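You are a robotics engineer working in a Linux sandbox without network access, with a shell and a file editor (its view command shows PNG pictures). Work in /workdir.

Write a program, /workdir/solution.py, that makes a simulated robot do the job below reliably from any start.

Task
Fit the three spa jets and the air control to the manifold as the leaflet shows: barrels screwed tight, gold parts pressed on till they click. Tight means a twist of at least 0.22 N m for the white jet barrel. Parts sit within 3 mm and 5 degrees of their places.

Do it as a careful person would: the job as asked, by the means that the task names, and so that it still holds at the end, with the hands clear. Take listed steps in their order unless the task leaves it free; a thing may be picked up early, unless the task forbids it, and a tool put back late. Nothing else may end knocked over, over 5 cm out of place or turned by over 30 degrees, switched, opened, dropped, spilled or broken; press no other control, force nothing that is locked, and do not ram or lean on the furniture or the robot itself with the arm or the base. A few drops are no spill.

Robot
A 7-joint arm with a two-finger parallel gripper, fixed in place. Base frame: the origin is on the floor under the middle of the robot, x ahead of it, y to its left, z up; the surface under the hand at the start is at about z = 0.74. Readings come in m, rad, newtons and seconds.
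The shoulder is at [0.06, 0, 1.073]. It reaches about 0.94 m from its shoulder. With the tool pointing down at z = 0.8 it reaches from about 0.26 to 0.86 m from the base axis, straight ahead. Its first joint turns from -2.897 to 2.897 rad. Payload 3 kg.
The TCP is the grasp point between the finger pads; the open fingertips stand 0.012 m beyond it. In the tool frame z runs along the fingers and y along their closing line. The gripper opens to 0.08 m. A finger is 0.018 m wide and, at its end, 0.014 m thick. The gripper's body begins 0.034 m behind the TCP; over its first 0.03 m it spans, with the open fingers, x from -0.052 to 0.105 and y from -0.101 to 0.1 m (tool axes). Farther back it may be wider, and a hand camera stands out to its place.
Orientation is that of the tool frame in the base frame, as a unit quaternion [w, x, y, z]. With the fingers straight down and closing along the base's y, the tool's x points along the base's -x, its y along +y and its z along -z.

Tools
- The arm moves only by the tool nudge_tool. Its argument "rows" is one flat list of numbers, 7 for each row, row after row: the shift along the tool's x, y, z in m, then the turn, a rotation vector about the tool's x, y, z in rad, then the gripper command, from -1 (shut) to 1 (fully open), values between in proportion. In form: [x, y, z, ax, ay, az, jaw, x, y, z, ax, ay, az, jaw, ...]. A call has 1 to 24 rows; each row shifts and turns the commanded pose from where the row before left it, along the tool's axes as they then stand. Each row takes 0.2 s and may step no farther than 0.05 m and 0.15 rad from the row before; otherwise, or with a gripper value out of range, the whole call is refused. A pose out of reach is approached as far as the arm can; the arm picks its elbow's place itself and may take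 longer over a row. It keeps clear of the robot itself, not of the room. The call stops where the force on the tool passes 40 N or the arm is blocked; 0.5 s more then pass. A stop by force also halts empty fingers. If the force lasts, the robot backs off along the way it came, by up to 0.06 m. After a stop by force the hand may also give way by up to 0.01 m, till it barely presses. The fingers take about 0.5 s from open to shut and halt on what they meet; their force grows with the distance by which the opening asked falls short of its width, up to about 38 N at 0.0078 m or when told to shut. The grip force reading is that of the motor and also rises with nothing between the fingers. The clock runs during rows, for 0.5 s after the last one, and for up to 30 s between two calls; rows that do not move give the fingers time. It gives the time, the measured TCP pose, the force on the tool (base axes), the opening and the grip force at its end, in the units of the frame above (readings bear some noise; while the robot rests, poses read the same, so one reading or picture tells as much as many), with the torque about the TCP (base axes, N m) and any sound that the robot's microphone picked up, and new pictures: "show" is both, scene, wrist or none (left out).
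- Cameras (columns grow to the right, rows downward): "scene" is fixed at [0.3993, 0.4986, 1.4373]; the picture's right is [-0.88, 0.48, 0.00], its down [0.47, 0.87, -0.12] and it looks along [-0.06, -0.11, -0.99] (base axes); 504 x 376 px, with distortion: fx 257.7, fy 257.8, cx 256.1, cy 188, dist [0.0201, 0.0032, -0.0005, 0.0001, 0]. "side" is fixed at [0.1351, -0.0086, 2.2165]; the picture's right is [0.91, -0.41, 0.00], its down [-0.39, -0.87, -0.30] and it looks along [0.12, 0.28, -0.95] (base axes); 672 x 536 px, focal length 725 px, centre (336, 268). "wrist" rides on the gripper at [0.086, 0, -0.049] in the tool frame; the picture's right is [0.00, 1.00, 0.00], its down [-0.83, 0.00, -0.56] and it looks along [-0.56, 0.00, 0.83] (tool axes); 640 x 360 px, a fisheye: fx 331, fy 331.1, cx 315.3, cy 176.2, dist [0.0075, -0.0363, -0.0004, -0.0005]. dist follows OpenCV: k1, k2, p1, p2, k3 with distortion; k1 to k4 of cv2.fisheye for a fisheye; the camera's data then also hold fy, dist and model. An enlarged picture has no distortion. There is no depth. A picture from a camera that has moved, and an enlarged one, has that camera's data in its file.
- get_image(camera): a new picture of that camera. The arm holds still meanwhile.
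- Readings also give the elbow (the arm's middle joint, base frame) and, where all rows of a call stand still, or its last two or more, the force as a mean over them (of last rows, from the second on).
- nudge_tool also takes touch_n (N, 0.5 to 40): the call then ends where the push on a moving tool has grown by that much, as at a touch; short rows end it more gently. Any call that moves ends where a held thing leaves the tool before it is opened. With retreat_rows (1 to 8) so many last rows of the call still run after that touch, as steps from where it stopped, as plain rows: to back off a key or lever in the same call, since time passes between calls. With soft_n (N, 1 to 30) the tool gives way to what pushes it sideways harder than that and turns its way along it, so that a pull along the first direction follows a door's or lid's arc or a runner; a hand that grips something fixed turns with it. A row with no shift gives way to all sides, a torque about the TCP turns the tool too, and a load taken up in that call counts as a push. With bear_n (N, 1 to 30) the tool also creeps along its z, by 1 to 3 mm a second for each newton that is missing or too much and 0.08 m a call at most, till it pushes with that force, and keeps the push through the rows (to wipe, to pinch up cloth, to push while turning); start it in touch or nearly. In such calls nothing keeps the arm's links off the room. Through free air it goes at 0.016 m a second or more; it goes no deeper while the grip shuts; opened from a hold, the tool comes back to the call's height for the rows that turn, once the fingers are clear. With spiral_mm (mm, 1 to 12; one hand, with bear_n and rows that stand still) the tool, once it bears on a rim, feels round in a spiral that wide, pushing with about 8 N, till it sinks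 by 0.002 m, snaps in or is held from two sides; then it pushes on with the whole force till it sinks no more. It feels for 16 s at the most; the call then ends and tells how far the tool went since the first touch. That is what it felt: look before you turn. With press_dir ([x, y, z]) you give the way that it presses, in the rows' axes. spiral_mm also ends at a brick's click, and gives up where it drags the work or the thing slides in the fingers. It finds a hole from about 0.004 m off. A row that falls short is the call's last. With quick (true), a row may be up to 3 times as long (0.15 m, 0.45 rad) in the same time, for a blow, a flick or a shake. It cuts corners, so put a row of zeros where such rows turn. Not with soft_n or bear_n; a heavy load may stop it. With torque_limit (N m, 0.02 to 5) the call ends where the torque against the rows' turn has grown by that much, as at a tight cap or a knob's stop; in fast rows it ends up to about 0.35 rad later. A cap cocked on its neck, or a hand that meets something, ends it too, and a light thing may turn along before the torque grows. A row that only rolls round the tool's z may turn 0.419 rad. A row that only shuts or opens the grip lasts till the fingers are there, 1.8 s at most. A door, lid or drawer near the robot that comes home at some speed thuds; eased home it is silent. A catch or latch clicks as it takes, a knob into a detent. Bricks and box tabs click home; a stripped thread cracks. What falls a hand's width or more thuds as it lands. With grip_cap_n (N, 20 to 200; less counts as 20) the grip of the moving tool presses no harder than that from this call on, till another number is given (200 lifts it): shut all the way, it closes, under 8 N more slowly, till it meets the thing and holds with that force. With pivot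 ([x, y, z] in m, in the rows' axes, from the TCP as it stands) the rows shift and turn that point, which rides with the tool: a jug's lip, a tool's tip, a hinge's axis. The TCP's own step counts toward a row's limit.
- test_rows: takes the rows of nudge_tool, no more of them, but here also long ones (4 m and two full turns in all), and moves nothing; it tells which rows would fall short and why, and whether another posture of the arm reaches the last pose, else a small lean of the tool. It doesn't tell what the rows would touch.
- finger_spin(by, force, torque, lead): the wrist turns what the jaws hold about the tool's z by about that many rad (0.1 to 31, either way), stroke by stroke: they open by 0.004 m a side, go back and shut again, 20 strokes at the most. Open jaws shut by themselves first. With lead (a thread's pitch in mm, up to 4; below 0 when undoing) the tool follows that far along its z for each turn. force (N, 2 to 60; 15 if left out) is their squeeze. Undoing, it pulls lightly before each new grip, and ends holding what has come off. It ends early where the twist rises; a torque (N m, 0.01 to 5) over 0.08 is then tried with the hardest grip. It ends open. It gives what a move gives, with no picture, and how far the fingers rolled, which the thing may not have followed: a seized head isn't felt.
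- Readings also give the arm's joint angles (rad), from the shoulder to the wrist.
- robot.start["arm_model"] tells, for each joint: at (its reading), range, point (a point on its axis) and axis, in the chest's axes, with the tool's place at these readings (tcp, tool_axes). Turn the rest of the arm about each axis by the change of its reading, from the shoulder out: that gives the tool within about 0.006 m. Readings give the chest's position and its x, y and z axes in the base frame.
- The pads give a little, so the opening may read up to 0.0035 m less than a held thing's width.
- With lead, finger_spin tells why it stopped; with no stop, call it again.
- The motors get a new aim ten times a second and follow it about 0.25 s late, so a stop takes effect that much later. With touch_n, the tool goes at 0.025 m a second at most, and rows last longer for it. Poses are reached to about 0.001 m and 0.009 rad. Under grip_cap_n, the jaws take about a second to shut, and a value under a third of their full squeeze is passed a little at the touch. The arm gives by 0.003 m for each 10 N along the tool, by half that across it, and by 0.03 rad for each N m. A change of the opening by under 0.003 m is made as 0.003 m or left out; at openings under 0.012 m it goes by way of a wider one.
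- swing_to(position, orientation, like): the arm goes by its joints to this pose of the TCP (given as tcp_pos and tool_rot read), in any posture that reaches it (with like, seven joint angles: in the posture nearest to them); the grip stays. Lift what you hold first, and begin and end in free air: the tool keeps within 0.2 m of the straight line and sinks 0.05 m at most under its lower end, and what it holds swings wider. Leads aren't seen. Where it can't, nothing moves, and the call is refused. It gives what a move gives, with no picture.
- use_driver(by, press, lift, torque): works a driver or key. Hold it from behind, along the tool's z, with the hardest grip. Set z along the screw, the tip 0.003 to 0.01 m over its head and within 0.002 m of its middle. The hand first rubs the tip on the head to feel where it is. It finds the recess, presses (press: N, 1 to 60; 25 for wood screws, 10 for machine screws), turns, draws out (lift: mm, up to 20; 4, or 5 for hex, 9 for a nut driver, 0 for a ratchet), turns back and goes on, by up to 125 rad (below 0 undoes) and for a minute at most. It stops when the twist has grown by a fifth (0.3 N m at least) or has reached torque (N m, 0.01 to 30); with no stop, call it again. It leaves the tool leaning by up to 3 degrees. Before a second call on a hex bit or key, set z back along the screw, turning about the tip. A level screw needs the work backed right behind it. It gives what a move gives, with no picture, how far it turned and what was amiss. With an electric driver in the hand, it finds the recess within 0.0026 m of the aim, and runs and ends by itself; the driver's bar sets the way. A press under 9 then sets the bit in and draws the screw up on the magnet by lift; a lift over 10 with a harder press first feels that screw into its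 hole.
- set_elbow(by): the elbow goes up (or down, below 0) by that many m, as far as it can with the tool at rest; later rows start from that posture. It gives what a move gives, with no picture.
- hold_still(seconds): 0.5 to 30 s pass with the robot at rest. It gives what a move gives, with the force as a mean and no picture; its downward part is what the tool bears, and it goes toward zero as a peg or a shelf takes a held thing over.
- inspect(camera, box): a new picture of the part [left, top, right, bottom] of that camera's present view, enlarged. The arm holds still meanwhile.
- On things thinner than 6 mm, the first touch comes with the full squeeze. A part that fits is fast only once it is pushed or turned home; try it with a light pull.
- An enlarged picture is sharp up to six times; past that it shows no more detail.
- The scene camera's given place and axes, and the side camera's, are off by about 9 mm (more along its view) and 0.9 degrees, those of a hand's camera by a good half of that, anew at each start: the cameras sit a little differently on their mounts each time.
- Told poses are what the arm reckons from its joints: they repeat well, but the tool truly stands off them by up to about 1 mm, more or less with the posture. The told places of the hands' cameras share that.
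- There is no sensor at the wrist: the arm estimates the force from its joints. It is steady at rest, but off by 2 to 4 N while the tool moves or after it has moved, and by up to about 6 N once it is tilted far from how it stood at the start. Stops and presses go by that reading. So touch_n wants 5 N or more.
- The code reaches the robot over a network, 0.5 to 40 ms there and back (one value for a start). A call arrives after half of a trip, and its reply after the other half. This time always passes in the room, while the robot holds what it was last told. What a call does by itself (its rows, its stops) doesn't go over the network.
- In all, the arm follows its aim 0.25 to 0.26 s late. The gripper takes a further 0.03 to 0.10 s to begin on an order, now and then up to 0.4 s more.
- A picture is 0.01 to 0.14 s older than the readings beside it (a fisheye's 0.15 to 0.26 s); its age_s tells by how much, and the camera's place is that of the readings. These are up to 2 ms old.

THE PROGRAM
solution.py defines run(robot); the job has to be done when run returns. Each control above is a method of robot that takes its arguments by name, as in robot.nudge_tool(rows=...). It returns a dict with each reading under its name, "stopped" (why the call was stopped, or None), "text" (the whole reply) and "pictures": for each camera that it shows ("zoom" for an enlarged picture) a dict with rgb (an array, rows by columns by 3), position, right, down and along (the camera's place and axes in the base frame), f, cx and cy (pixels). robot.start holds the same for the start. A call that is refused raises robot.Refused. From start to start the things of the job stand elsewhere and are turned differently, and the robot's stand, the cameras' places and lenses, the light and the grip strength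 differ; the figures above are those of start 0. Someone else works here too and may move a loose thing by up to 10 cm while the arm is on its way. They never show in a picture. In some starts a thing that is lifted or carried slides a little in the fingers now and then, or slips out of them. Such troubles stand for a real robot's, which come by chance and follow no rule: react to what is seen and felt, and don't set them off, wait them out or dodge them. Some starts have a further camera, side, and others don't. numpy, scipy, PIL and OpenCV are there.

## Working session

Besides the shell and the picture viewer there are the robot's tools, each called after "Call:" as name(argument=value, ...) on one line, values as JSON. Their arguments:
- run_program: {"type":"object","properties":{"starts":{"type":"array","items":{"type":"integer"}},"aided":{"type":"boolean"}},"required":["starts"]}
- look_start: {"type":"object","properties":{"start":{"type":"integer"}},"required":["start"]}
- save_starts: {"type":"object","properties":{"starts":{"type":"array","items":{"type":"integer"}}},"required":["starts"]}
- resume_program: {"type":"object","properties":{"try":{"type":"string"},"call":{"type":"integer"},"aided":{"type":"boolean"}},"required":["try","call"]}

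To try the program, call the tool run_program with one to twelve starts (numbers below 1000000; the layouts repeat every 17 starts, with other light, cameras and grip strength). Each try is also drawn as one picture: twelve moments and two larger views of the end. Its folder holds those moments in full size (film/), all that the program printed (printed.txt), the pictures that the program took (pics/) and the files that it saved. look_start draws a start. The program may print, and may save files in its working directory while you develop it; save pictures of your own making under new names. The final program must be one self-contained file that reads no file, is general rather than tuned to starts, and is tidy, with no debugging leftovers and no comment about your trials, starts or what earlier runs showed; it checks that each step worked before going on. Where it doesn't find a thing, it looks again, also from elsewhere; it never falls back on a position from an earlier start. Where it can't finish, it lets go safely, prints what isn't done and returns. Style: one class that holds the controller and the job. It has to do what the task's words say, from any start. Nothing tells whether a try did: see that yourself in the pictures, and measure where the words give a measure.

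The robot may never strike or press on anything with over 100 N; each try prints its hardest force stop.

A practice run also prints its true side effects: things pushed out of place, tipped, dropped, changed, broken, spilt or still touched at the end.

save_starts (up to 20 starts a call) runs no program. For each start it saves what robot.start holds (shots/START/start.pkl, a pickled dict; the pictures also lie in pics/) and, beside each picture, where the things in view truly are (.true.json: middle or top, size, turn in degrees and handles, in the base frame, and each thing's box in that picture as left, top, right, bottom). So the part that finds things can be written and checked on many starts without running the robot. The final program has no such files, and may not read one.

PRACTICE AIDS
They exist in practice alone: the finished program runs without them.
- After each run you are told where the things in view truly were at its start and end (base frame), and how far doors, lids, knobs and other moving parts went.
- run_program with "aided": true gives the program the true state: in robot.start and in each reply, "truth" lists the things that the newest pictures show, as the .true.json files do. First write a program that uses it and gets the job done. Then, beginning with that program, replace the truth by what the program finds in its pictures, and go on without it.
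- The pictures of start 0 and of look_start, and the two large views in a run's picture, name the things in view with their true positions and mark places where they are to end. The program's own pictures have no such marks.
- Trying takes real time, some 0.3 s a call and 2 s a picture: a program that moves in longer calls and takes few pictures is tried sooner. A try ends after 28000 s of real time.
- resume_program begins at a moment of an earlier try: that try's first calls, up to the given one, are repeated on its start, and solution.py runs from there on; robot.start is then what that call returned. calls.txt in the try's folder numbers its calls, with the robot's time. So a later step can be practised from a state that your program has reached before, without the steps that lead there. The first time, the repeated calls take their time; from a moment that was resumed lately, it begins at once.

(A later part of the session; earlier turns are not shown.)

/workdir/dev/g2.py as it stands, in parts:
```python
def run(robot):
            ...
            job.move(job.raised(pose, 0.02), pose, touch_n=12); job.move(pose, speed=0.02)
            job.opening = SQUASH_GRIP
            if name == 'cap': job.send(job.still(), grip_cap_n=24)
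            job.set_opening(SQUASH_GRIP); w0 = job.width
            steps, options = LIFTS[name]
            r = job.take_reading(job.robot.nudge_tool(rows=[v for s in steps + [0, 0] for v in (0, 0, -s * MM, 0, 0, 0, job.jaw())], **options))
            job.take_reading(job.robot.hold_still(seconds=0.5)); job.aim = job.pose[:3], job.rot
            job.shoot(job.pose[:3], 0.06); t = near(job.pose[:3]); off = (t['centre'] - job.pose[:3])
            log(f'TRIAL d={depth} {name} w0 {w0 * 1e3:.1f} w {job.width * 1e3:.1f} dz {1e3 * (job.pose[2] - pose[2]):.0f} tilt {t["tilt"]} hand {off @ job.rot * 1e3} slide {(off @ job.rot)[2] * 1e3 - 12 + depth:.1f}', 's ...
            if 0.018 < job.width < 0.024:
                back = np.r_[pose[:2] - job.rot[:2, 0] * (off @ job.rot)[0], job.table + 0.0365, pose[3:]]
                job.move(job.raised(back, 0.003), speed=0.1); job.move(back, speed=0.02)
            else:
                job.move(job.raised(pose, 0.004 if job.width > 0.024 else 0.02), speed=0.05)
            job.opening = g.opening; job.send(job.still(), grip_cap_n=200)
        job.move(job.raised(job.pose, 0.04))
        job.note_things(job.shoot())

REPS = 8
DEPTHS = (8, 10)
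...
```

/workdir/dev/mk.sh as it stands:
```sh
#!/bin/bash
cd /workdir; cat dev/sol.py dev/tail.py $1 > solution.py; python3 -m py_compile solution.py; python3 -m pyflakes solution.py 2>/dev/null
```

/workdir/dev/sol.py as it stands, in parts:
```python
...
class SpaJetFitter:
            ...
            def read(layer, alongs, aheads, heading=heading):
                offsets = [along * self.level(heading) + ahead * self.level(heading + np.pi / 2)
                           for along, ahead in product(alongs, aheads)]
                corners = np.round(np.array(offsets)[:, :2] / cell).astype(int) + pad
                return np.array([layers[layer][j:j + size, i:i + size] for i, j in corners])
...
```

```bash
cd /workdir; sed -n 1420,1734p dev/sol.py; cat dev/tail.py
```

```text
            raise Setback(f"what looked like a loose {shape.kind} is fast")

    def ease_out(self):
        """Draws the held part sideways, if the plate's edge overhangs it."""
        shape, centre = self.held.shape, self.pose[:3] + self.rot @ self.middle(self.held)
        sides = np.array([self.level(self.heading), self.level(self.heading + np.pi / 2)])
        place = sides @ (centre - self.manifold_point(0))
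        lean = np.linalg.norm((self.rot @ self.held.axis)[:2])
        lack = np.add(PLATE_HALF, shape.radius + lean * shape.height / 2 + 0.005) - np.abs(place)
        if lack.min() > 0:
            side, lifted = lack.argmin(), self.raised(self.pose, 0.004)
            self.move(lifted, lifted + np.r_[np.copysign(lack[side], place[side]) * sides[side], 0, 0], touch_n=12)

    def peel(self, thing, pose):
        """Lifts a gasket with one side first, as it squashes in the grip and would pinch its peg."""
        middle, heading = self.strip
        inward = self.level(heading) * np.sign((middle - thing.foot) @ self.level(heading))
        up, tip = UP @ self.rot, 0.145 * np.cross(UP, inward) @ self.rot
        for steps in ([(4, 1), (6, 0), (6, 0), (0, -1)], [(0, 1), (2, 1), (4, 0), (0, -1), (0, -1)]):
            self.send([[*up * lift * MM, *tip * turn, self.jaw()] for lift, turn in steps] + self.still(3))
            self.aim = self.pose[:3], self.rot
            if self.width < GASKET_SQUASHED + 0.003:
                self.held.foot -= 0.005 * up
                return
        self.move(self.raised(pose, 0.003), touch_n=8, speed=0.012)
        self.release()
        thing.sure = False
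        self.things.append(thing)
        raise Setback("the gasket clung to its peg")

    def check_hold(self):
        """Looks at the part in the fingers and notes how it sits there now; tells whether it showed clearly."""
        held, shape = self.held, self.held.shape
        picture = self.shoot(self.pose[:3] + self.rot @ self.middle(held), 0.05)
        for turns, shifts in ((np.arange(-2, 3) * 0.12, [0]), (np.arange(-10, 11) * 0.15, (-0.006, 0, 0.006))):
            guesses = []
            for turn, shift in product(turns, shifts):
                rot = self.rot @ Rotation.from_rotvec([0, turn, 0]).as_matrix()
                guesses.append((shape, self.pose[:3] + rot @ held.foot + shift * self.rot[:, 0], rot @ held.axis,
                                self.rot[:, 0]))
            seen = self.match([picture], guesses, 0.015, IN_HAND, self.rot, keep=2 * len(shifts))
            if seen.support > SEATED:
                held.foot, held.axis = (seen.foot - self.pose[:3]) @ self.rot, seen.axis @ self.rot
                return True
        self.upset.add(shape.kind)
        return False

    def release(self):
        """Opens the fingers just enough and backs out along them; a finger inside a gasket must come out bare."""
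        held, self.held = self.held, None
        self.set_opening(held.width + 0.009)
        self.move(self.pose - np.r_[self.rot[:, 2] * np.clip(held.shape.height, 0.008, 0.03), 0, 0], speed=0.06)
        if held.by_wall:
            self.set_opening(WALL_GRIP)
            if self.gripping():
                self.held = held
                raise Setback("the gasket clung to a finger")

    def standing_pose(self, spot, yaw, pitch):
        """The pose that rests the held part on the table with its middle over a spot."""
        rot, held = self.orient(yaw, pitch), self.held
        height = self.table + self.underside(held.shape, rot @ held.axis) - (rot @ held.foot)[2]
        return self.over(self.table, np.r_[spot[:2] - (rot @ self.middle(held))[:2], height, yaw, pitch])

    def setting_pitch(self):
        """The pitch at which the held part is best set down, and whether it will then stand."""
        held = self.held
        needed = self.upright_pitch(held.axis) if abs(held.axis[1]) < 0.5 else 0.0
        steepest = np.clip(needed, SETTING_PITCH[0] - 0.15, SETTING_PITCH[1] + 0.15)

        def body_clear(pitch):
            pose = self.standing_pose(self.pose, 0, pitch)
            return pose[2] + (self.body @ self.orient(0, pitch)[2]).min() > self.table + 0.006

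        pitch = next(filter(body_clear, np.linspace(steepest, 0, 60)), 0.0)
        stands = np.arccos((self.orient(0, pitch) @ held.axis)[2]) < held.shape.tipping + 0.1
        return pitch if stands or held.axis[2] > 0.7 else 0.0, stands

    def free_place(self, shunned):
        """A free, handy spot of the table, with a yaw and pitch; a part that will lie is turned for the next grasp."""
        held, blocks = self.held, self.obstacles()
        pitch, stands = self.setting_pitch()
        spots = self.ground(self.manifold_point(0), 0.6, 0.03, self.table).reshape(-1, 3)
        if shunned is not None:
            spots = spots[np.linalg.norm(spots - shunned, axis=1) > 0.24]
        options = []
        for spot, free in zip(spots, self.gaps(spots, blocks).min(1) - held.shape.radius):
            if free > 0.035 and self.inside_table(spot) > 0.07 and 0.36 < np.hypot(*(spot - SHOULDER)[:2]) < 0.74:
                cost = (4 * np.linalg.norm((spot - self.pose[:3])[:2]) + 20 * max(0.06 - free, 0)
                        + 0.5 * max(self.troubles(spot, 0.06) - 2, 0))
                options += [(cost + 0.25 * abs(turn), (spot, self.pose[3] + turn, pitch))
                            for turn in np.arange(-12, 13) * np.pi / 6]

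        def hindrance(*poses):
            clear = all(map(self.handy, poses)) and all(
                self.clearance(pose, held.width + 0.012, blocks) > 0.015 for pose in poses)
            return 0 if clear else np.inf

        def next_grasp(spot, yaw, pitch):
            top = self.orient(yaw, pitch) @ held.axis
            yaw = self.wrap(np.arctan2(-top[1], -top[0]), self.azimuth(spot) + 0.8)
            return np.r_[spot + 0.02 * UP, yaw, SETTING_PITCH[0]]

        place = None
        if not stands:
            place = self.cheapest(options, lambda place: hindrance(next_grasp(*place), self.standing_pose(*place)))
        place = place or self.cheapest(options, lambda place: hindrance(self.standing_pose(*place)))
        if place is None:
            raise Setback(f"there is no free spot for the {held.shape.kind}")
        return place

    def set_down(self, shunned=None):
        """Stands the held part on the table, well away from a shunned place, to be taken anew."""
        held, known = self.held, False
        for _ in range(2):
            place, before = self.free_place(shunned), held.axis
            self.travel(self.raised(self.standing_pose(*place), 0.025))
            known = not held.awry and self.check_hold()
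            if before @ held.axis > 0.99:
                break
        pose = self.standing_pose(*place)
        if known:
            self.move(self.raised(pose, 0.005), speed=0.06)
        self.move(pose if held.awry else self.raised(pose, -MM), speed=0.012, touch_n=8)
        thing = Record(shape=held.shape, foot=self.pose[:3] + self.rot @ held.foot, axis=self.rot @ held.axis, sure=False)
        self.release()
        self.things.append(thing)
        self.focus = self.middle(thing)

    # ---------------------------------------------------------------- fitting

    def stack(self, port):
        """The port and what is fitted to it, as (shape, the foot's height over the plate)."""
        shapes = [self.shapes[kind] for kind, place in self.fitted if place == port]
        return [(self.shapes["port"], 0.0)] + [(shape, shape.seat) for shape in shapes]

    def stack_top(self, port):
        return max(seat + shape.height for shape, seat in self.stack(port))

    def holding_pose(self, port, height, yaw):
        """The pose that holds the part upright over the port, its foot so high over the plate."""
        pitch = self.upright_pitch(self.held.axis)
        pose = np.r_[self.ports[port] + height * UP - self.orient(yaw, pitch) @ self.held.foot, yaw, pitch]
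        under_fingers = [seat + shape.height for shape, seat in self.stack(port) if 2 * shape.radius > self.width - 0.002]
        return self.over(self.ports[port, 2] + max(under_fingers, default=0), pose)

    def fitting_yaw(self, port):
        """The yaw at which the part, as it is held, can be put on the port, if there is one."""
        held = self.held
        lowest = self.stack_top(port) + 0.003 if held.shape.kind == "gasket" else held.shape.seat + 0.0015
        for disregarded, turn in product(([], self.things), (0, -np.pi, -np.pi / 2, -np.pi / 4, -3 * np.pi / 4)):
            blocks = self.obstacles(without=disregarded)
            blocks = blocks[self.gaps(self.ports[[port]], blocks)[0] > 0]
            pose = self.holding_pose(port, held.shape.seat, self.heading + turn)
            foot = pose[:3] + self.orient(*pose[3:]) @ held.foot - self.ports[port]
            if (not held.awry and abs(pose[4]) < FITTING_LEAN and foot[2] < lowest and self.reachable(pose)
                    and self.clearance(pose, held.width + 0.009, blocks) > 0.004):
                return pose[3]
        return None

    def carry(self, port):
        """Brings the held part to just over the port, upright and on its axis."""
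        kind, yaw = self.held.shape.kind, self.fitting_yaw(port)
        for _ in range(3):
            if yaw is None:
                break
            planned = self.holding_pose(port, self.stack_top(port) + 0.012, yaw)
            self.travel(planned)
            yaw = self.fitting_yaw(port) if self.check_hold() else None
            if yaw == planned[3]:
                hover = self.holding_pose(port, self.stack_top(port) + 0.008, yaw)
                if abs(hover[4] - planned[4]) < 0.06 and self.move(hover, speed=0.05):
                    return yaw
        self.set_down()
        raise Setback(f"the {kind} had shifted in the fingers")

    def insert(self, port, yaw):
        """Lowers the held part as far as it goes without pressing or screwing."""
        shape = self.held.shape
        goal = self.holding_pose(port, shape.seat + self.play(shape.kind), yaw)
        if shape.kind == "gasket":
            self.move(self.raised(goal, 0.002), speed=0.012, touch_n=6)
            self.move(self.raised(goal, -MM), speed=0.005, touch_n=6)
            return
        for force, feel_round in ((10, False), (17, False), (12, True)):
            if feel_round:
                self.send(self.still(4), bear_n=12, spiral_mm=4, press_dir=(-UP @ self.rot).tolist())
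                self.aim = self.pose[:3], self.rot
                goal[:2] = self.pose[:2]
            self.move(self.raised(goal, -0.0015), speed=0.016, touch_n=force)
            if self.pose[2] - goal[2] < (0.004 if shape.colour == "gold" else 0.003):
                return
        raise Setback(f"the {shape.kind} didn't go in")

    def press_home(self):
        """Presses a gold part on till it clicks; where no click is heard, a light pull has to find it fast."""
        for force in (22, 30, 36):
            if not self.clicked():
                self.move(self.raised(self.pose, -0.0003 * force - 0.004), speed=0.015, touch_n=force)
        if not self.clicked():
            self.move(self.raised(self.pose, 0.002), speed=0.012)
            pulled = self.raised(self.pose, 0.008)
            self.move(pulled, speed=0.012, touch_n=8)
            if pulled[2] - self.pose[2] < 0.003:
                raise Setback(f"the {self.held.shape.kind} didn't click")

    def clicked(self):
        return "snap" in self.heard or "click" in self.heard

    def screw_tight(self, port, height):
        """Screws down the barrel whose foot is so high over the plate, till the twist is tight."""
        shape = self.shapes["barrel"]
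        self.opening = shape.width + 0.009
        pose = np.r_[self.ports[port] + UP * (height + shape.grip), self.heading, 0]
        self.travel(self.raised(pose, 0.035))
        self.move(pose, touch_n=12)
        tight = abs(self.pose[2] - pose[2]) < 0.002 and any(self.spin() for _ in range(3))
        self.move(self.raised(self.pose, 0.04), speed=0.06)
        return tight

    def spin(self):
        """Turns the barrel on by about two turns; tells whether the twist got tight."""
        reply = self.take_reading(self.robot.finger_spin(by=12, force=15, torque=TIGHT, lead=THREAD_PITCH))
        self.aim, self.opening = (self.pose[:3], self.rot), self.width
        return "torque asked" in (reply["stopped"] or "")

    def see_on_port(self, kind, port, turn=0.0, height=0.04):
        """Looks at the port from beside and above; gives the part as it shows there."""
        shape = self.make_shape(kind)
        home = self.ports[port] + shape.seat * UP
        layers = self.stack(port) + [(shape, shape.seat)]
        shape.solid = self.raster([(layer.kind, seat - shape.seat) for layer, seat in layers])
        top = max(self.stack_top(port), shape.seat + shape.height)
        pose = np.r_[self.ports[port] + UP * (top + height), self.heading + turn, 0]
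        self.travel(self.raised(pose, max(self.safe_height(pose, self.obstacles(), 0.01) - pose[2], 0)))
        picture = self.shoot(home + UP * shape.height / 2, 0.045)
        guesses = [(shape, home + lift * UP, UP, self.level(pose[3])) for lift in {0, self.play(kind)}]
        return self.match([picture], guesses, 0.014, ON_PORT, keep=2)

    @staticmethod
    def play(kind):
        """How high over its home a part rests when it is only put on."""
        return THREAD_TRAVEL if kind == "barrel" else 0

    def is_home(self, thing, port, play=0.0):
        """Whether a part is upright on the port, at its own height or by the play above it."""
        off = thing.foot - self.ports[port] - thing.shape.seat * UP
        return thing.axis[2] > np.cos(0.07) and np.hypot(*off[:2]) < 0.002 and -0.002 < off[2] < 0.0025 + play

    def fit(self, kind, port):
        """One attempt at a step, from whatever state the last one left."""
        shape = self.shapes[kind]
        if self.astray is None or not self.find_astray(kind, port):
            if self.held is not None and self.held.shape is not shape:
                self.set_down()
            if self.held is None:
                self.pick(kind, port)
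            yaw = self.carry(port)
            self.heard = ""
            self.insert(port, yaw)
            if shape.colour == "gold":
                self.press_home()
            self.release()
        if shape.colour != "gold":
            self.astray = self.ports[port] + self.stack_top(port) * UP
            seen = self.see_on_port(kind, port)
            if kind == "barrel" and seen.support > SEATED and self.is_home(seen, port, THREAD_TRAVEL):
                if not self.screw_tight(port, seen.foot[2] - self.ports[port, 2] - MM):
                    raise Setback("the barrel didn't get tight")
                seen = self.see_on_port(kind, port)
            if seen.support < SEATED or not self.is_home(seen, port):
                raise Setback(f"the {kind} doesn't sit right")
            self.astray = None

    def do_step(self, kind, port):
        self.focus, self.looks, self.snags, self.bumps = self.ports[port], None, [], []
        for attempt in range(ATTEMPTS):
            try:
                if self.held is not None and attempt % 3 == 2:
                    self.set_down()
                self.fit(kind, port)
                self.fitted.append((kind, port))
                self.upset &= {wanted for wanted, _ in self.missing()}
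                return
            except (Setback, self.robot.Refused) as setback:
                print(f"The {kind} for port {port + 1}: {setback}.")
        raise Unfinished(f"the {kind} couldn't be fitted")

    def withdraw(self):
        """Sets down what is still held and lifts the hand clear."""
        for _ in range(2):
            try:
                if self.held is not None:
                    self.set_down()
                self.travel(self.within_reach(np.r_[self.pose[:2], max(self.pose[2], self.table + 0.3), self.pose[3], 0]))
                return
            except (Setback, self.robot.Refused) as setback:
                print(f"Clearing the hand: {setback}.")
        self.held = None
        self.set_opening(0.08)

    def run(self):
        try:
            self.survey()
            for kind, port in STEPS:
                self.do_step(kind, port)
            print("All parts are fitted.")
        except Unfinished as reason:
            left = ", ".join(f"the {kind} on port {port + 1}" for kind, port in self.missing())
            print(f"Stopping, as {reason}. Not done: {left}.")
        self.withdraw()


def run(robot):
    SpaJetFitter(robot).run()


# ======================================================================== dev only
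import pickle, time, traceback
np.set_printoptions(precision=1, suppress=True, linewidth=200)
NAMES = {'gasket': 'gasket', 'nozzle': 'nozzle', 'barrel': 'barrel', 'spout': 'spout', 'ring': 'ring', 'spool': 'spool', 'knob': 'cap'}


class Spy:
    cap = 800

    def __init__(self, robot):
        self.r, self.start, self.Refused, self.n, self.t, self.truth = robot, robot.start, robot.Refused, 0, 0, robot.start.get('truth')

    def __getattr__(self, name):
        def call(**k):
            self.n += 1
            if self.n > self.cap:
                self.cap += 40
                raise Unfinished('CAP')
            r = getattr(self.r, name)(**k)
            self.last = r
            if name != 'inspect' and 'joint angles' in r: print(self.n, name, np.round(r['tcp_pos'], 3).tolist(), np.round(r['joint angles'], 2).tolist(), np.round(r['elbow'], 3).tolist(), file=JOINTS)
            self.t = r.get('time', self.t)
            self.truth = r.get('truth') or self.truth
            extra = [l for l in r['text'].splitlines() if not l.startswith(('time', 'tcp_pos', 'tool_rot', 'force', 'ft_torque', 'grip_width', 'gripper_force', 'joint', 'stops so far', 'elbow', 'chest', 'mean force'))]
            if extra and name != 'inspect': log(f'   #{self.n} {name}', {a: b for a, b in k.items() if a not in ('rows', 'press_dir')}, [e.replace('the force on the tool changed by as much as was asked', 'TOUCH').split('; the commanded')[0][:170] for e in extra], 'F', r.get('force'), 'z', round(r['tcp_pos'][2] * 1e3, 1))
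            return r
        return call


LOG = open('log.txt', 'w', buffering=1); JOINTS = open('joints.txt', 'w', buffering=1)
def log(*a): print(*a, file=LOG)


class Dev(SpaJetFitter):
    def say(self, *a): log(f'#{self.robot.n} t={self.robot.t:.0f}', *a)

    def true(self, kind, point):
        c = [t for t in self.robot.truth or [] if any(a in t['name'] and v == kind for a, v in NAMES.items())]
        if not c: return ''
        t = min(c, key=lambda t: np.linalg.norm(np.array(t['centre']) - point))
        return f"true-off {(np.array(t['centre']) - point) * 1e3} tilt {t.get('tilt')}"

    def draw(self, picture, seen, tag):
        im = picture.rgb.astype('u1')[..., ::-1].copy()
        for u, v in self.edges(picture, seen.shape, seen.foot, seen.axis)[1][::2]: cv2.circle(im, (int(round(u)), int(round(v))), 1, (255, 0, 255), -1)
        cv2.imwrite(f'd{self.robot.n:03d}_{tag}_{seen.shape.kind}.jpg', im)

    def match(self, pictures, guesses, search, slack, *a, **k):
        guesses = list(guesses)
        seen = super().match(pictures, guesses, search, slack, *a, **k)
        tag = {UPRIGHT: 'up', STANDING: 'up', LOOSE: 'loose', IN_HAND: 'hand', ON_PORT: 'port'}[slack]
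        if tag == 'up' and search > 0.01: return seen
        c = self.middle(seen); g = guesses[len(guesses) // 2 if tag == 'hand' else 0]; d = c - (g[1] + g[2] * g[0].height / 2); ax = seen.axis
        if tag == 'hand': d, ax = d @ self.rot, (ax - g[2]) @ self.rot
        self.say(tag, seen.shape.kind, f's={seen.support:.2f}', 'd', d * 1e3, 'ax', np.degrees(ax[:2]) if tag != 'loose' else np.degrees([np.arccos(ax[2]), np.arctan2(ax[1], ax[0])]), self.true(seen.shape.kind, c))
        for n, p in enumerate(pictures): self.draw(p, seen, tag + str(n or ''))
        return seen

    def survey(self):
        super().survey()
        self.say('survey', 'ports', (self.ports[[0, 3]] * 1e3).round(1).tolist(), 'n', len(self.things), [(t.shape.kind, round(float(t.support), 2)) for t in self.things if not t.sure], 'leaflet', self.leaflet is not None)

    def take(self, thing, grasp):
        self.say('take', thing.shape.kind, thing.foot * 1e3, f's={thing.support:.2f} {grasp.hold} yaw {grasp.pose[3]:.2f} pitch {grasp.pose[4]:.2f} room {1e3 * self.clearance(grasp.pose, grasp.opening, self.obstacles([thing])):.0f}')
        super().take(thing, grasp)
        self.say('held', self.held.foot * 1e3, f'w={self.width * 1e3:.1f}')

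    def insert(self, port, yaw):
        kind = self.held.shape.kind
        try:
            super().insert(port, yaw)
        finally:
            if self.held is not None: self.say('inserted', self.true(kind, self.ports[port] + UP * (self.shapes[kind].seat + self.shapes[kind].height / 2)), (self.pose[:3] + self.rot @ self.held.foot - self.ports[port] - self.shapes[kind].seat * UP) * 1e3, 'F', self.robot.last['force'])

    def press_home(self):
        z = self.pose[2]
        super().press_home()
        self.say(f'pressed {(self.pose[2] - z) * 1e3:.1f}')

    def make_room(self, thing):
        self.say('MAKE ROOM')
        return super().make_room(thing)

    def set_down(self, shunned=None):
        super().set_down(shunned)
        t = self.things[-1]
        self.say('set down', self.middle(t) * 1e3, f'tilt {np.degrees(np.arccos(t.axis[2])):.0f} pitch {self.pose[4]:.2f}')

    def note_things(self, picture):
        before = [(t.shape.kind, self.middle(t), t.sure) for t in self.things]
        super().note_things(picture)
        after = [(t.shape.kind, self.middle(t), t.sure) for t in self.things]
        diff = lambda A, B: [(k + '?' * (not s), (p * 1e3).round().astype(int).tolist()) for k, p, s in A if not any(k == l and s == u and np.linalg.norm(p - q) < 0.01 for l, q, u in B)]
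        if before and self.focus is not None and (diff(before, after) or diff(after, before)): self.say('things -', diff(before, after), '+', diff(after, before))

    def unwind(self):
        self.say('UNWIND')
        super().unwind()

    def overview(self, point, yaw):
        if self.focus is not None: self.say('overview', point * 1e3)
        return super().overview(point, yaw)

    def look_under(self, place):
        self.say('under', place * 1e3)
        super().look_under(place)

    def look_on_stack(self, kind, place):
        self.say('stack', place * 1e3)
        super().look_on_stack(kind, place)

    def examine(self, thing):
        found, picture = super().examine(thing)
        if found is None: self.say('REJECTED', thing.shape.kind, thing.sure, self.middle(thing) * 1e3, self.true(thing.shape.kind, self.middle(thing)))
        return found, picture

    def fit(self, kind, port):
        state = {k: v for k, v in vars(self).items() if k not in ('robot', 'survey', 'looks')}
        pickle.dump(state, open(f'state{self.robot.n:03d}.pkl', 'wb'))
        self.say('=====', kind, port)
        try:
            super().fit(kind, port)
        except Setback as e:
            self.say('SETBACK', e); raise


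def run(robot):
    job = Dev(Spy(robot))
    try:
        job.run()
    except Exception:
        log(traceback.format_exc()); raise
    job.say('END')


def resumed(robot, path):
    job = Dev.__new__(Dev)
    vars(job).update(pickle.load(open('/workdir/runs/' + path, 'rb')))
    job.robot = Spy(robot); job.robot.n = int(path[-7:-4]); job.robot.cap = job.robot.n + 200
    job.shapes = {kind: job.make_shape(kind) for kind in SECTIONS}
    job.finger, job.body = job.box_points(FINGER), job.box_points(BODY)
    for t in job.things: t.shape = job.shapes[t.shape.kind]
    if job.held is not None: job.held.shape = job.shapes[job.held.shape.kind]
    job.survey = lambda: None
    if job.held is not None and not hasattr(job.held, 'awry'): job.held.awry = job.held.squashed
    for k, v in dict(wound_up=False, astray=None, focus=job.ports[1], snags=[], upset=set(), looks=None, phantoms=[], bumps=[], ball=job.unit(np.array(list(product((-1.0, 0, 1), (-1, 0, 1), (-1, 0)))))).items(): vars(job).setdefault(k, v)
    return job
```

```bash
cd /workdir; python3 - <<'EOF'
s=open('dev/g2.py').read()
s=s.replace(''' gf {job.robot.last["gripper_force"]}''','')
s=s[:s.index('REPS = 8')]+'''REPS = 6
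DEPTHS = (9, 11)
LIFTS = {'q150': ([150], dict(quick=True)), 'q90': ([90], dict(quick=True)), 'q120': ([120], dict(quick=True))}
'''
open('dev/g2.py','w').write(s)
EOF
dev/mk.sh dev/g2.py; ls runs | tail -30; sed -n 1025,1092p dev/sol.py
```

```text
048_start34
048_start35
048_start36
048_start37
048_start38
048_start39
048_start40
048_start41
048_start42
048_start43
048_start44
048_start45
049_start0
049_start11
049_start2
049_start4
049_start6
049_start7
050_start0
050_start11
050_start2
050_start4
050_start6
050_start7
051_start1
051_start10
051_start13
051_start16
051_start3
051_start5
            elif not twins and not in_sight:
                kept.append(thing)
        for thing in sorted(found, key=lambda new: -new.support):
            if all(np.linalg.norm((self.middle(thing) - self.middle(other))[:2])
                   > max(0.022, other.sure * (other.shape.radius + 0.007)) for other in kept):
                kept.append(thing)
        self.things = kept

    # ---------------------------------------------------------------- the survey

    def overview(self, point, yaw):
        """A wide picture from high over a point of the table."""
        pose = self.within_reach(self.view_pose(np.r_[point[:2], self.table], yaw, 0.36, 0.237, 0.43))
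        self.travel(pose)
        return self.shoot()

    def find_manifold(self):
        """Looks where the fixed cameras suggest, then all round; gives a picture of the manifold."""
        places = []
        for name, shot in self.robot.start["pictures"].items():
            if name != "wrist" and self.spot_manifold(self.develop(shot)) > 0.15:
                places.append((self.manifold_point(0.04), self.heading))
        for azimuth in (0.6, 0.0, -0.6, 1.2, -1.2, 0.3, -0.3, 0.9, -0.9):
            places.append((SHOULDER + 0.52 * self.level(azimuth), azimuth + np.pi / 2))
        for point, yaw in places:
            picture = self.overview(point, yaw)
            rating = self.spot_manifold(picture)
            if rating > 0.15 and np.linalg.norm((self.manifold_point(0.04) - point)[:2]) > 0.05:
                picture = self.overview(self.manifold_point(0.04), self.heading)
                rating = self.spot_manifold(picture)
            if rating > 0.5:
                return picture
        raise Unfinished("the manifold wasn't found")

    def measure_ports(self, overview):
        """Calibrates the camera on the ports; each port ends placed as seen in the fitting posture."""
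        views = [(along, 0, 0, 0.25, 0.15) for along in (np.arange(4) - 1.5) * PORT_PITCH]
        views += [(0.041, 0, -0.45, 0, 0.2), (0.041, -3.0, 0, 0.25, 0.15), (-0.041, -3.0, 0.55, 0.05, 0.19)]
        pictures = []
        for along, turn, pitch, rise, distance in views:
            point = self.manifold_point(along, 0, PLATE_HEIGHT + 0.013)
            for share in (1, 0.7, 0.4, 0):
                pose = self.view_pose(point, self.heading + turn, share * pitch, rise, distance)
                if len(pictures) < 4 or self.handy(pose) and self.clearance(pose, self.opening, self.obstacles()) > 0.03:
                    self.travel(pose)
                    pictures.append(self.shoot(point, 0.48 * distance))
                    break
        if not self.calibrate([overview] + pictures):
            raise Setback("the ports didn't show clearly")
        for port, picture in zip(self.ports, pictures):
            port[:2] = self.refine([picture], self.shapes["port"], port, UP, UPRIGHT, np.eye(3)).foot[:2]
        return pictures[:4]

    def survey(self):
        self.set_opening(0.0)
        for _ in range(3):
            try:
                pictures = [self.find_manifold()]
                pictures += [self.overview(self.manifold_point(along), self.heading) for along in (0.38, -0.3)]
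                self.learn_hues(pictures[0])
                self.map_table(pictures)
                close_ups = self.measure_ports(pictures[0])
                break
            except (Setback, self.robot.Refused) as setback:
                print(f"Looking for the manifold again: {setback}.")
        else:
            raise Unfinished("the manifold's ports couldn't be measured")
        self.learn_hues(pictures[0])
```

Call:
run_program(starts=[1,3,5,10,13,16], aided=true)

```text
start 1: the program ran to its end; ended at 164 s after 99 calls; force stops 0; side effects: none; picture: runs/052_start1/film.png
truly, at the start (base frame, m): black gasket middle [0.2, 0.467, 0.76], turned -53.0 degrees; blue nozzle middle [0.084, 0.524, 0.754], turned 55.0 degrees; silver ball spout middle [0.773, 0.064, 0.756], turned 147.0 degrees; black gasket middle [0.264, 0.515, 0.76], turned -53.0 degrees; blue nozzle middle [0.375, 0.273, 0.754], turned -33.0 degrees; silver ball spout middle [0.691, 0.05, 0.756], turned 85.0 degrees; black gasket middle [0.327, 0.563, 0.76], turned -53.0 degrees; blue nozzle middle [0.15, 0.654, 0.754], turned 88.0 degrees; silver ball spout middle [0.696, 0.254, 0.756], turned -73.0 degrees; red air spool middle [0.736, -0.109, 0.76], turned 164.0 degrees; white jet barrel middle [0.317, 0.35, 0.763], turned -107.0 degrees; gold face ring middle [0.562, 0.07, 0.752], turned 161.0 degrees; white jet barrel middle [0.477, 0.471, 0.763], turned -7.0 degrees; gold face ring middle [0.326, 0.224, 0.752], turned 155.0 degrees; white jet barrel middle [0.027, 0.637, 0.763], turned -173.0 degrees; gold face ring middle [0.608, 0.358, 0.752], turned 142.0 degrees
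truly, at the end (base frame, m): black gasket middle [0.204, 0.461, 0.761], turned -42.0 degrees; blue nozzle middle [0.084, 0.524, 0.754], turned 55.0 degrees; silver ball spout middle [0.773, 0.064, 0.756], turned 147.0 degrees; black gasket middle [0.266, 0.516, 0.761], turned -46.0 degrees; blue nozzle middle [0.375, 0.273, 0.754], turned -33.0 degrees; silver ball spout middle [0.691, 0.05, 0.756], turned 85.0 degrees; black gasket middle [0.306, 0.545, 0.76], turned -54.0 degrees; blue nozzle middle [0.15, 0.654, 0.754], turned 88.0 degrees; silver ball spout middle [0.696, 0.254, 0.756], turned -73.0 degrees; red air spool middle [0.736, -0.109, 0.76], turned 164.0 degrees; white jet barrel middle [0.317, 0.35, 0.763], turned -107.0 degrees; gold face ring middle [0.562, 0.07, 0.752], turned 161.0 degrees; white jet barrel middle [0.477, 0.471, 0.763], turned -7.0 degrees; gold face ring middle [0.326, 0.224, 0.752], turned 155.0 degrees; white jet barrel middle [0.027, 0.637, 0.763], turned -173.0 degrees; gold face ring middle [0.608, 0.358, 0.752], turned 142.0 degrees

start 3: the program ran to its end; ended at 300 s after 232 calls; force stops 0; side effects: none; picture: runs/052_start3/film.png
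truly, at the start (base frame, m): black gasket middle [0.156, 0.683, 0.76], turned -77.0 degrees; blue nozzle middle [0.137, 0.803, 0.754], turned -143.0 degrees; silver ball spout middle [0.547, 0.113, 0.756], turned -139.0 degrees; black gasket middle [0.234, 0.702, 0.76], turned -77.0 degrees; blue nozzle middle [0.298, 0.52, 0.754], turned -1.0 degrees; silver ball spout middle [0.461, 0.221, 0.756], turned 134.0 degrees; black gasket middle [0.312, 0.72, 0.76], turned -77.0 degrees; blue nozzle middle [0.388, 0.434, 0.754], turned -125.0 degrees; silver ball spout middle [0.358, 0.393, 0.756], turned 122.0 degrees; red air spool middle [0.555, 0.283, 0.76], turned -117.0 degrees; white jet barrel middle [0.038, 0.753, 0.763], turned 163.0 degrees; gold face ring middle [0.727, 0.164, 0.752], turned -166.0 degrees; white jet barrel middle [0.07, 0.592, 0.763], turned -87.0 degrees; gold face ring middle [0.57, 0.513, 0.752], turned 173.0 degrees; white jet barrel middle [0.392, 0.656, 0.763], turned -40.0 degrees; gold face ring middle [0.737, 0.43, 0.752], turned -4.0 degrees
truly, at the end (base frame, m): black gasket middle [0.157, 0.68, 0.76], turned -91.0 degrees; blue nozzle middle [0.137, 0.803, 0.754], turned -143.0 degrees; silver ball spout middle [0.547, 0.113, 0.756], turned -139.0 degrees; black gasket middle [0.234, 0.699, 0.76], turned -90.0 degrees; blue nozzle middle [0.298, 0.52, 0.754], turned -1.0 degrees; silver ball spout middle [0.461, 0.221, 0.756], turned 134.0 degrees; black gasket middle [0.312, 0.717, 0.76], turned -77.0 degrees; blue nozzle middle [0.388, 0.434, 0.754], turned -125.0 degrees; silver ball spout middle [0.358, 0.393, 0.756], turned 122.0 degrees; red air spool middle [0.555, 0.283, 0.76], turned -117.0 degrees; white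 jet barrel middle [0.038, 0.753, 0.763], turned 163.0 degrees; gold face ring middle [0.727, 0.164, 0.752], turned -166.0 degrees; white jet barrel middle [0.07, 0.592, 0.763], turned -87.0 degrees; gold face ring middle [0.57, 0.513, 0.752], turned 173.0 degrees; white jet barrel middle [0.392, 0.656, 0.763], turned -40.0 degrees; gold face ring middle [0.737, 0.43, 0.752], turned -4.0 degrees

start 5: the program ran to its end; ended at 240 s after 179 calls; force stops 0; side effects: none; picture: runs/052_start5/film.png
truly, at the start (base frame, m): black gasket middle [0.192, 0.47, 0.76], turned -45.0 degrees; blue nozzle middle [0.362, 0.333, 0.754], turned -37.0 degrees; silver ball spout middle [0.638, -0.026, 0.756], turned 114.0 degrees; black gasket middle [0.248, 0.527, 0.76], turned -45.0 degrees; blue nozzle middle [0.125, 0.539, 0.754], turned -34.0 degrees; silver ball spout middle [0.324, 0.295, 0.756], turned -83.0 degrees; black gasket middle [0.305, 0.583, 0.76], turned -45.0 degrees; blue nozzle middle [0.417, 0.56, 0.754], turned -113.0 degrees; silver ball spout middle [0.569, 0.059, 0.756], turned -42.0 degrees; red air spool middle [0.658, 0.268, 0.76], turned 131.0 degrees; white jet barrel middle [0.029, 0.602, 0.763], turned -140.0 degrees; gold face ring middle [0.77, 0.148, 0.752], turned 117.0 degrees; white jet barrel middle [0.238, 0.844, 0.763], turned -142.0 degrees; gold face ring middle [0.599, 0.167, 0.752], turned 118.0 degrees; white jet barrel middle [0.225, 0.632, 0.763], turned 54.0 degrees; gold face ring middle [0.694, 0.034, 0.752], turned 164.0 degrees
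truly, at the end (base frame, m): black gasket middle [0.191, 0.464, 0.761], turned -45.0 degrees; blue nozzle middle [0.362, 0.333, 0.754], turned -37.0 degrees; silver ball spout middle [0.638, -0.026, 0.756], turned 114.0 degrees; black gasket middle [0.242, 0.516, 0.76], turned -45.0 degrees; blue nozzle middle [0.125, 0.539, 0.754], turned -34.0 degrees; silver ball spout middle [0.324, 0.295, 0.756], turned -83.0 degrees; black gasket middle [0.299, 0.572, 0.76], turned -32.0 degrees; blue nozzle middle [0.417, 0.56, 0.754], turned -113.0 degrees; silver ball spout middle [0.569, 0.059, 0.756], turned -42.0 degrees; red air spool middle [0.658, 0.268, 0.76], turned 131.0 degrees; white jet barrel middle [0.029, 0.602, 0.763], turned -140.0 degrees; gold face ring middle [0.77, 0.148, 0.752], turned 117.0 degrees; white jet barrel middle [0.238, 0.844, 0.763], turned -142.0 degrees; gold face ring middle [0.599, 0.167, 0.752], turned 118.0 degrees; white jet barrel middle [0.225, 0.632, 0.763], turned 54.0 degrees; gold face ring middle [0.694, 0.034, 0.752], turned 164.0 degrees

start 10: the program ran to its end; ended at 186 s after 128 calls; force stops 0; side effects: none; picture: runs/052_start10/film.png
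truly, at the start (base frame, m): black gasket middle [0.46, -0.041, 0.76], turned -131.0 degrees; blue nozzle middle [0.544, 0.038, 0.754], turned -44.0 degrees; silver ball spout middle [0.3, -0.213, 0.756], turned -35.0 degrees; black gasket middle [0.52, -0.093, 0.76], turned -131.0 degrees; blue nozzle middle [0.535, 0.099, 0.754], turned 178.0 degrees; silver ball spout middle [0.096, -0.38, 0.756], turned 57.0 degrees; black gasket middle [0.58, -0.146, 0.76], turned -131.0 degrees; blue nozzle middle [0.688, -0.085, 0.754], turned 93.0 degrees; silver ball spout middle [-0.031, -0.633, 0.756], turned 171.0 degrees; red air spool middle [0.189, -0.614, 0.76], turned 161.0 degrees; white jet barrel middle [0.792, -0.001, 0.763], turned -7.0 degrees; gold face ring middle [0.188, -0.452, 0.752], turned -6.0 degrees; white jet barrel middle [0.397, -0.158, 0.763], turned 98.0 degrees; gold face ring middle [0.326, -0.628, 0.752], turned -128.0 degrees; white jet barrel middle [0.639, 0.072, 0.763], turned 75.0 degrees; gold face ring middle [0.088, -0.698, 0.752], turned -12.0 degrees
truly, at the end (base frame, m): black gasket middle [0.45, -0.045, 0.76], turned -130.0 degrees; blue nozzle middle [0.544, 0.038, 0.754], turned -44.0 degrees; silver ball spout middle [0.3, -0.213, 0.756], turned -35.0 degrees; black gasket middle [0.512, -0.094, 0.76], turned -120.0 degrees; blue nozzle middle [0.535, 0.099, 0.754], turned 178.0 degrees; silver ball spout middle [0.096, -0.38, 0.756], turned 57.0 degrees; black gasket middle [0.582, -0.144, 0.761], turned -115.0 degrees; blue nozzle middle [0.688, -0.085, 0.754], turned 93.0 degrees; silver ball spout middle [-0.031, -0.633, 0.756], turned 171.0 degrees; red air spool middle [0.189, -0.614, 0.76], turned 161.0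 degrees; white jet barrel middle [0.792, -0.001, 0.763], turned -7.0 degrees; gold face ring middle [0.188, -0.452, 0.752], turned -6.0 degrees; white jet barrel middle [0.397, -0.158, 0.763], turned 98.0 degrees; gold face ring middle [0.326, -0.628, 0.752], turned -128.0 degrees; white jet barrel middle [0.639, 0.072, 0.763], turned 75.0 degrees; gold face ring middle [0.088, -0.698, 0.752], turned -12.0 degrees

start 13: the program ran to its end; ended at 204 s after 137 calls; force stops 0; side effects: none; picture: runs/052_start13/film.png
truly, at the start (base frame, m): black gasket middle [0.313, 0.488, 0.76], turned -40.0 degrees; blue nozzle middle [0.363, 0.213, 0.754], turned 20.0 degrees; silver ball spout middle [0.697, 0.263, 0.756], turned 101.0 degrees; black gasket middle [0.364, 0.549, 0.76], turned -40.0 degrees; blue nozzle middle [0.326, 0.282, 0.754], turned 156.0 degrees; silver ball spout middle [0.695, 0.336, 0.756], turned -80.0 degrees; black gasket middle [0.416, 0.61, 0.76], turned -40.0 degrees; blue nozzle middle [0.197, 0.534, 0.754], turned 139.0 degrees; silver ball spout middle [0.774, 0.065, 0.756], turned 160.0 degrees; red air spool middle [0.491, 0.13, 0.76], turned 37.0 degrees; white jet barrel middle [0.222, 0.627, 0.763], turned 161.0 degrees; gold face ring middle [0.814, 0.361, 0.752], turned -97.0 degrees; white jet barrel middle [0.152, 0.694, 0.763], turned -116.0 degrees; gold face ring middle [0.604, 0.035, 0.752], turned -169.0 degrees; white jet barrel middle [0.258, 0.354, 0.763], turned 137.0 degrees; gold face ring middle [0.828, 0.113, 0.752], turned -17.0 degrees
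truly, at the end (base frame, m): black gasket middle [0.317, 0.507, 0.76], turned 33.0 degrees; blue nozzle middle [0.363, 0.213, 0.754], turned 20.0 degrees; silver ball spout middle [0.697, 0.263, 0.756], turned 101.0 degrees; black gasket middle [0.346, 0.572, 0.754], turned -169.0 degrees; blue nozzle middle [0.326, 0.282, 0.754], turned 156.0 degrees; silver ball spout middle [0.695, 0.336, 0.756], turned -80.0 degrees; black gasket middle [0.418, 0.608, 0.762], turned -30.0 degrees; blue nozzle middle [0.197, 0.534, 0.754], turned 139.0 degrees; silver ball spout middle [0.774, 0.065, 0.756], turned 160.0 degrees; red air spool middle [0.491, 0.13, 0.76], turned 37.0 degrees; white jet barrel middle [0.222, 0.627, 0.763], turned 161.0 degrees; gold face ring middle [0.814, 0.361, 0.752], turned -97.0 degrees; white jet barrel middle [0.152, 0.694, 0.763], turned -116.0 degrees; gold face ring middle [0.604, 0.035, 0.752], turned -169.0 degrees; white jet barrel middle [0.258, 0.354, 0.763], turned 137.0 degrees; gold face ring middle [0.828, 0.113, 0.752], turned -17.0 degrees

start 16: the program ran to its end; ended at 171 s after 116 calls; force stops 1, the hardest at 40 N; side effects: none; picture: runs/052_start16/film.png
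truly, at the start (base frame, m): black gasket middle [0.106, 0.525, 0.76], turned -32.0 degrees; blue nozzle middle [0.063, 0.686, 0.754], turned -21.0 degrees; silver ball spout middle [0.307, 0.361, 0.756], turned 68.0 degrees; black gasket middle [0.148, 0.592, 0.76], turned -32.0 degrees; blue nozzle middle [0.148, 0.398, 0.754], turned -60.0 degrees; silver ball spout middle [0.353, 0.217, 0.756], turned -130.0 degrees; black gasket middle [0.191, 0.66, 0.76], turned -32.0 degrees; blue nozzle middle [-0.099, 0.679, 0.754], turned 48.0 degrees; silver ball spout middle [0.442, 0.188, 0.756], turned 82.0 degrees; red air spool middle [0.328, 0.268, 0.76], turned 94.0 degrees; white jet barrel middle [0.011, 0.62, 0.763], turned 154.0 degrees; gold face ring middle [0.577, 0.291, 0.752], turned 163.0 degrees; white jet barrel middle [0.184, 0.463, 0.763], turned 28.0 degrees; gold face ring middle [0.652, 0.162, 0.752], turned -75.0 degrees; white jet barrel middle [0.097, 0.795, 0.763], turned 98.0 degrees; gold face ring middle [0.627, 0.019, 0.752], turned -109.0 degrees
truly, at the end (base frame, m): black gasket middle [0.108, 0.522, 0.76], turned -20.0 degrees; blue nozzle middle [0.063, 0.686, 0.754], turned -21.0 degrees; silver ball spout middle [0.307, 0.361, 0.756], turned 68.0 degrees; black gasket middle [0.179, 0.608, 0.755], turned -58.0 degrees; blue nozzle middle [0.148, 0.398, 0.754], turned -60.0 degrees; silver ball spout middle [0.353, 0.217, 0.756], turned -130.0 degrees; black gasket middle [0.185, 0.665, 0.762], turned -36.0 degrees; blue nozzle middle [-0.099, 0.679, 0.754], turned 48.0 degrees; silver ball spout middle [0.442, 0.188, 0.756], turned 82.0 degrees; red air spool middle [0.328, 0.268, 0.76], turned 94.0 degrees; white jet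 barrel middle [0.011, 0.62, 0.763], turned 154.0 degrees; gold face ring middle [0.577, 0.291, 0.752], turned 163.0 degrees; white jet barrel middle [0.184, 0.463, 0.763], turned 28.0 degrees; gold face ring middle [0.652, 0.162, 0.752], turned -75.0 degrees; white jet barrel middle [0.097, 0.795, 0.763], turned 98.0 degrees; gold face ring middle [0.627, 0.019, 0.752], turned -109.0 degrees
```

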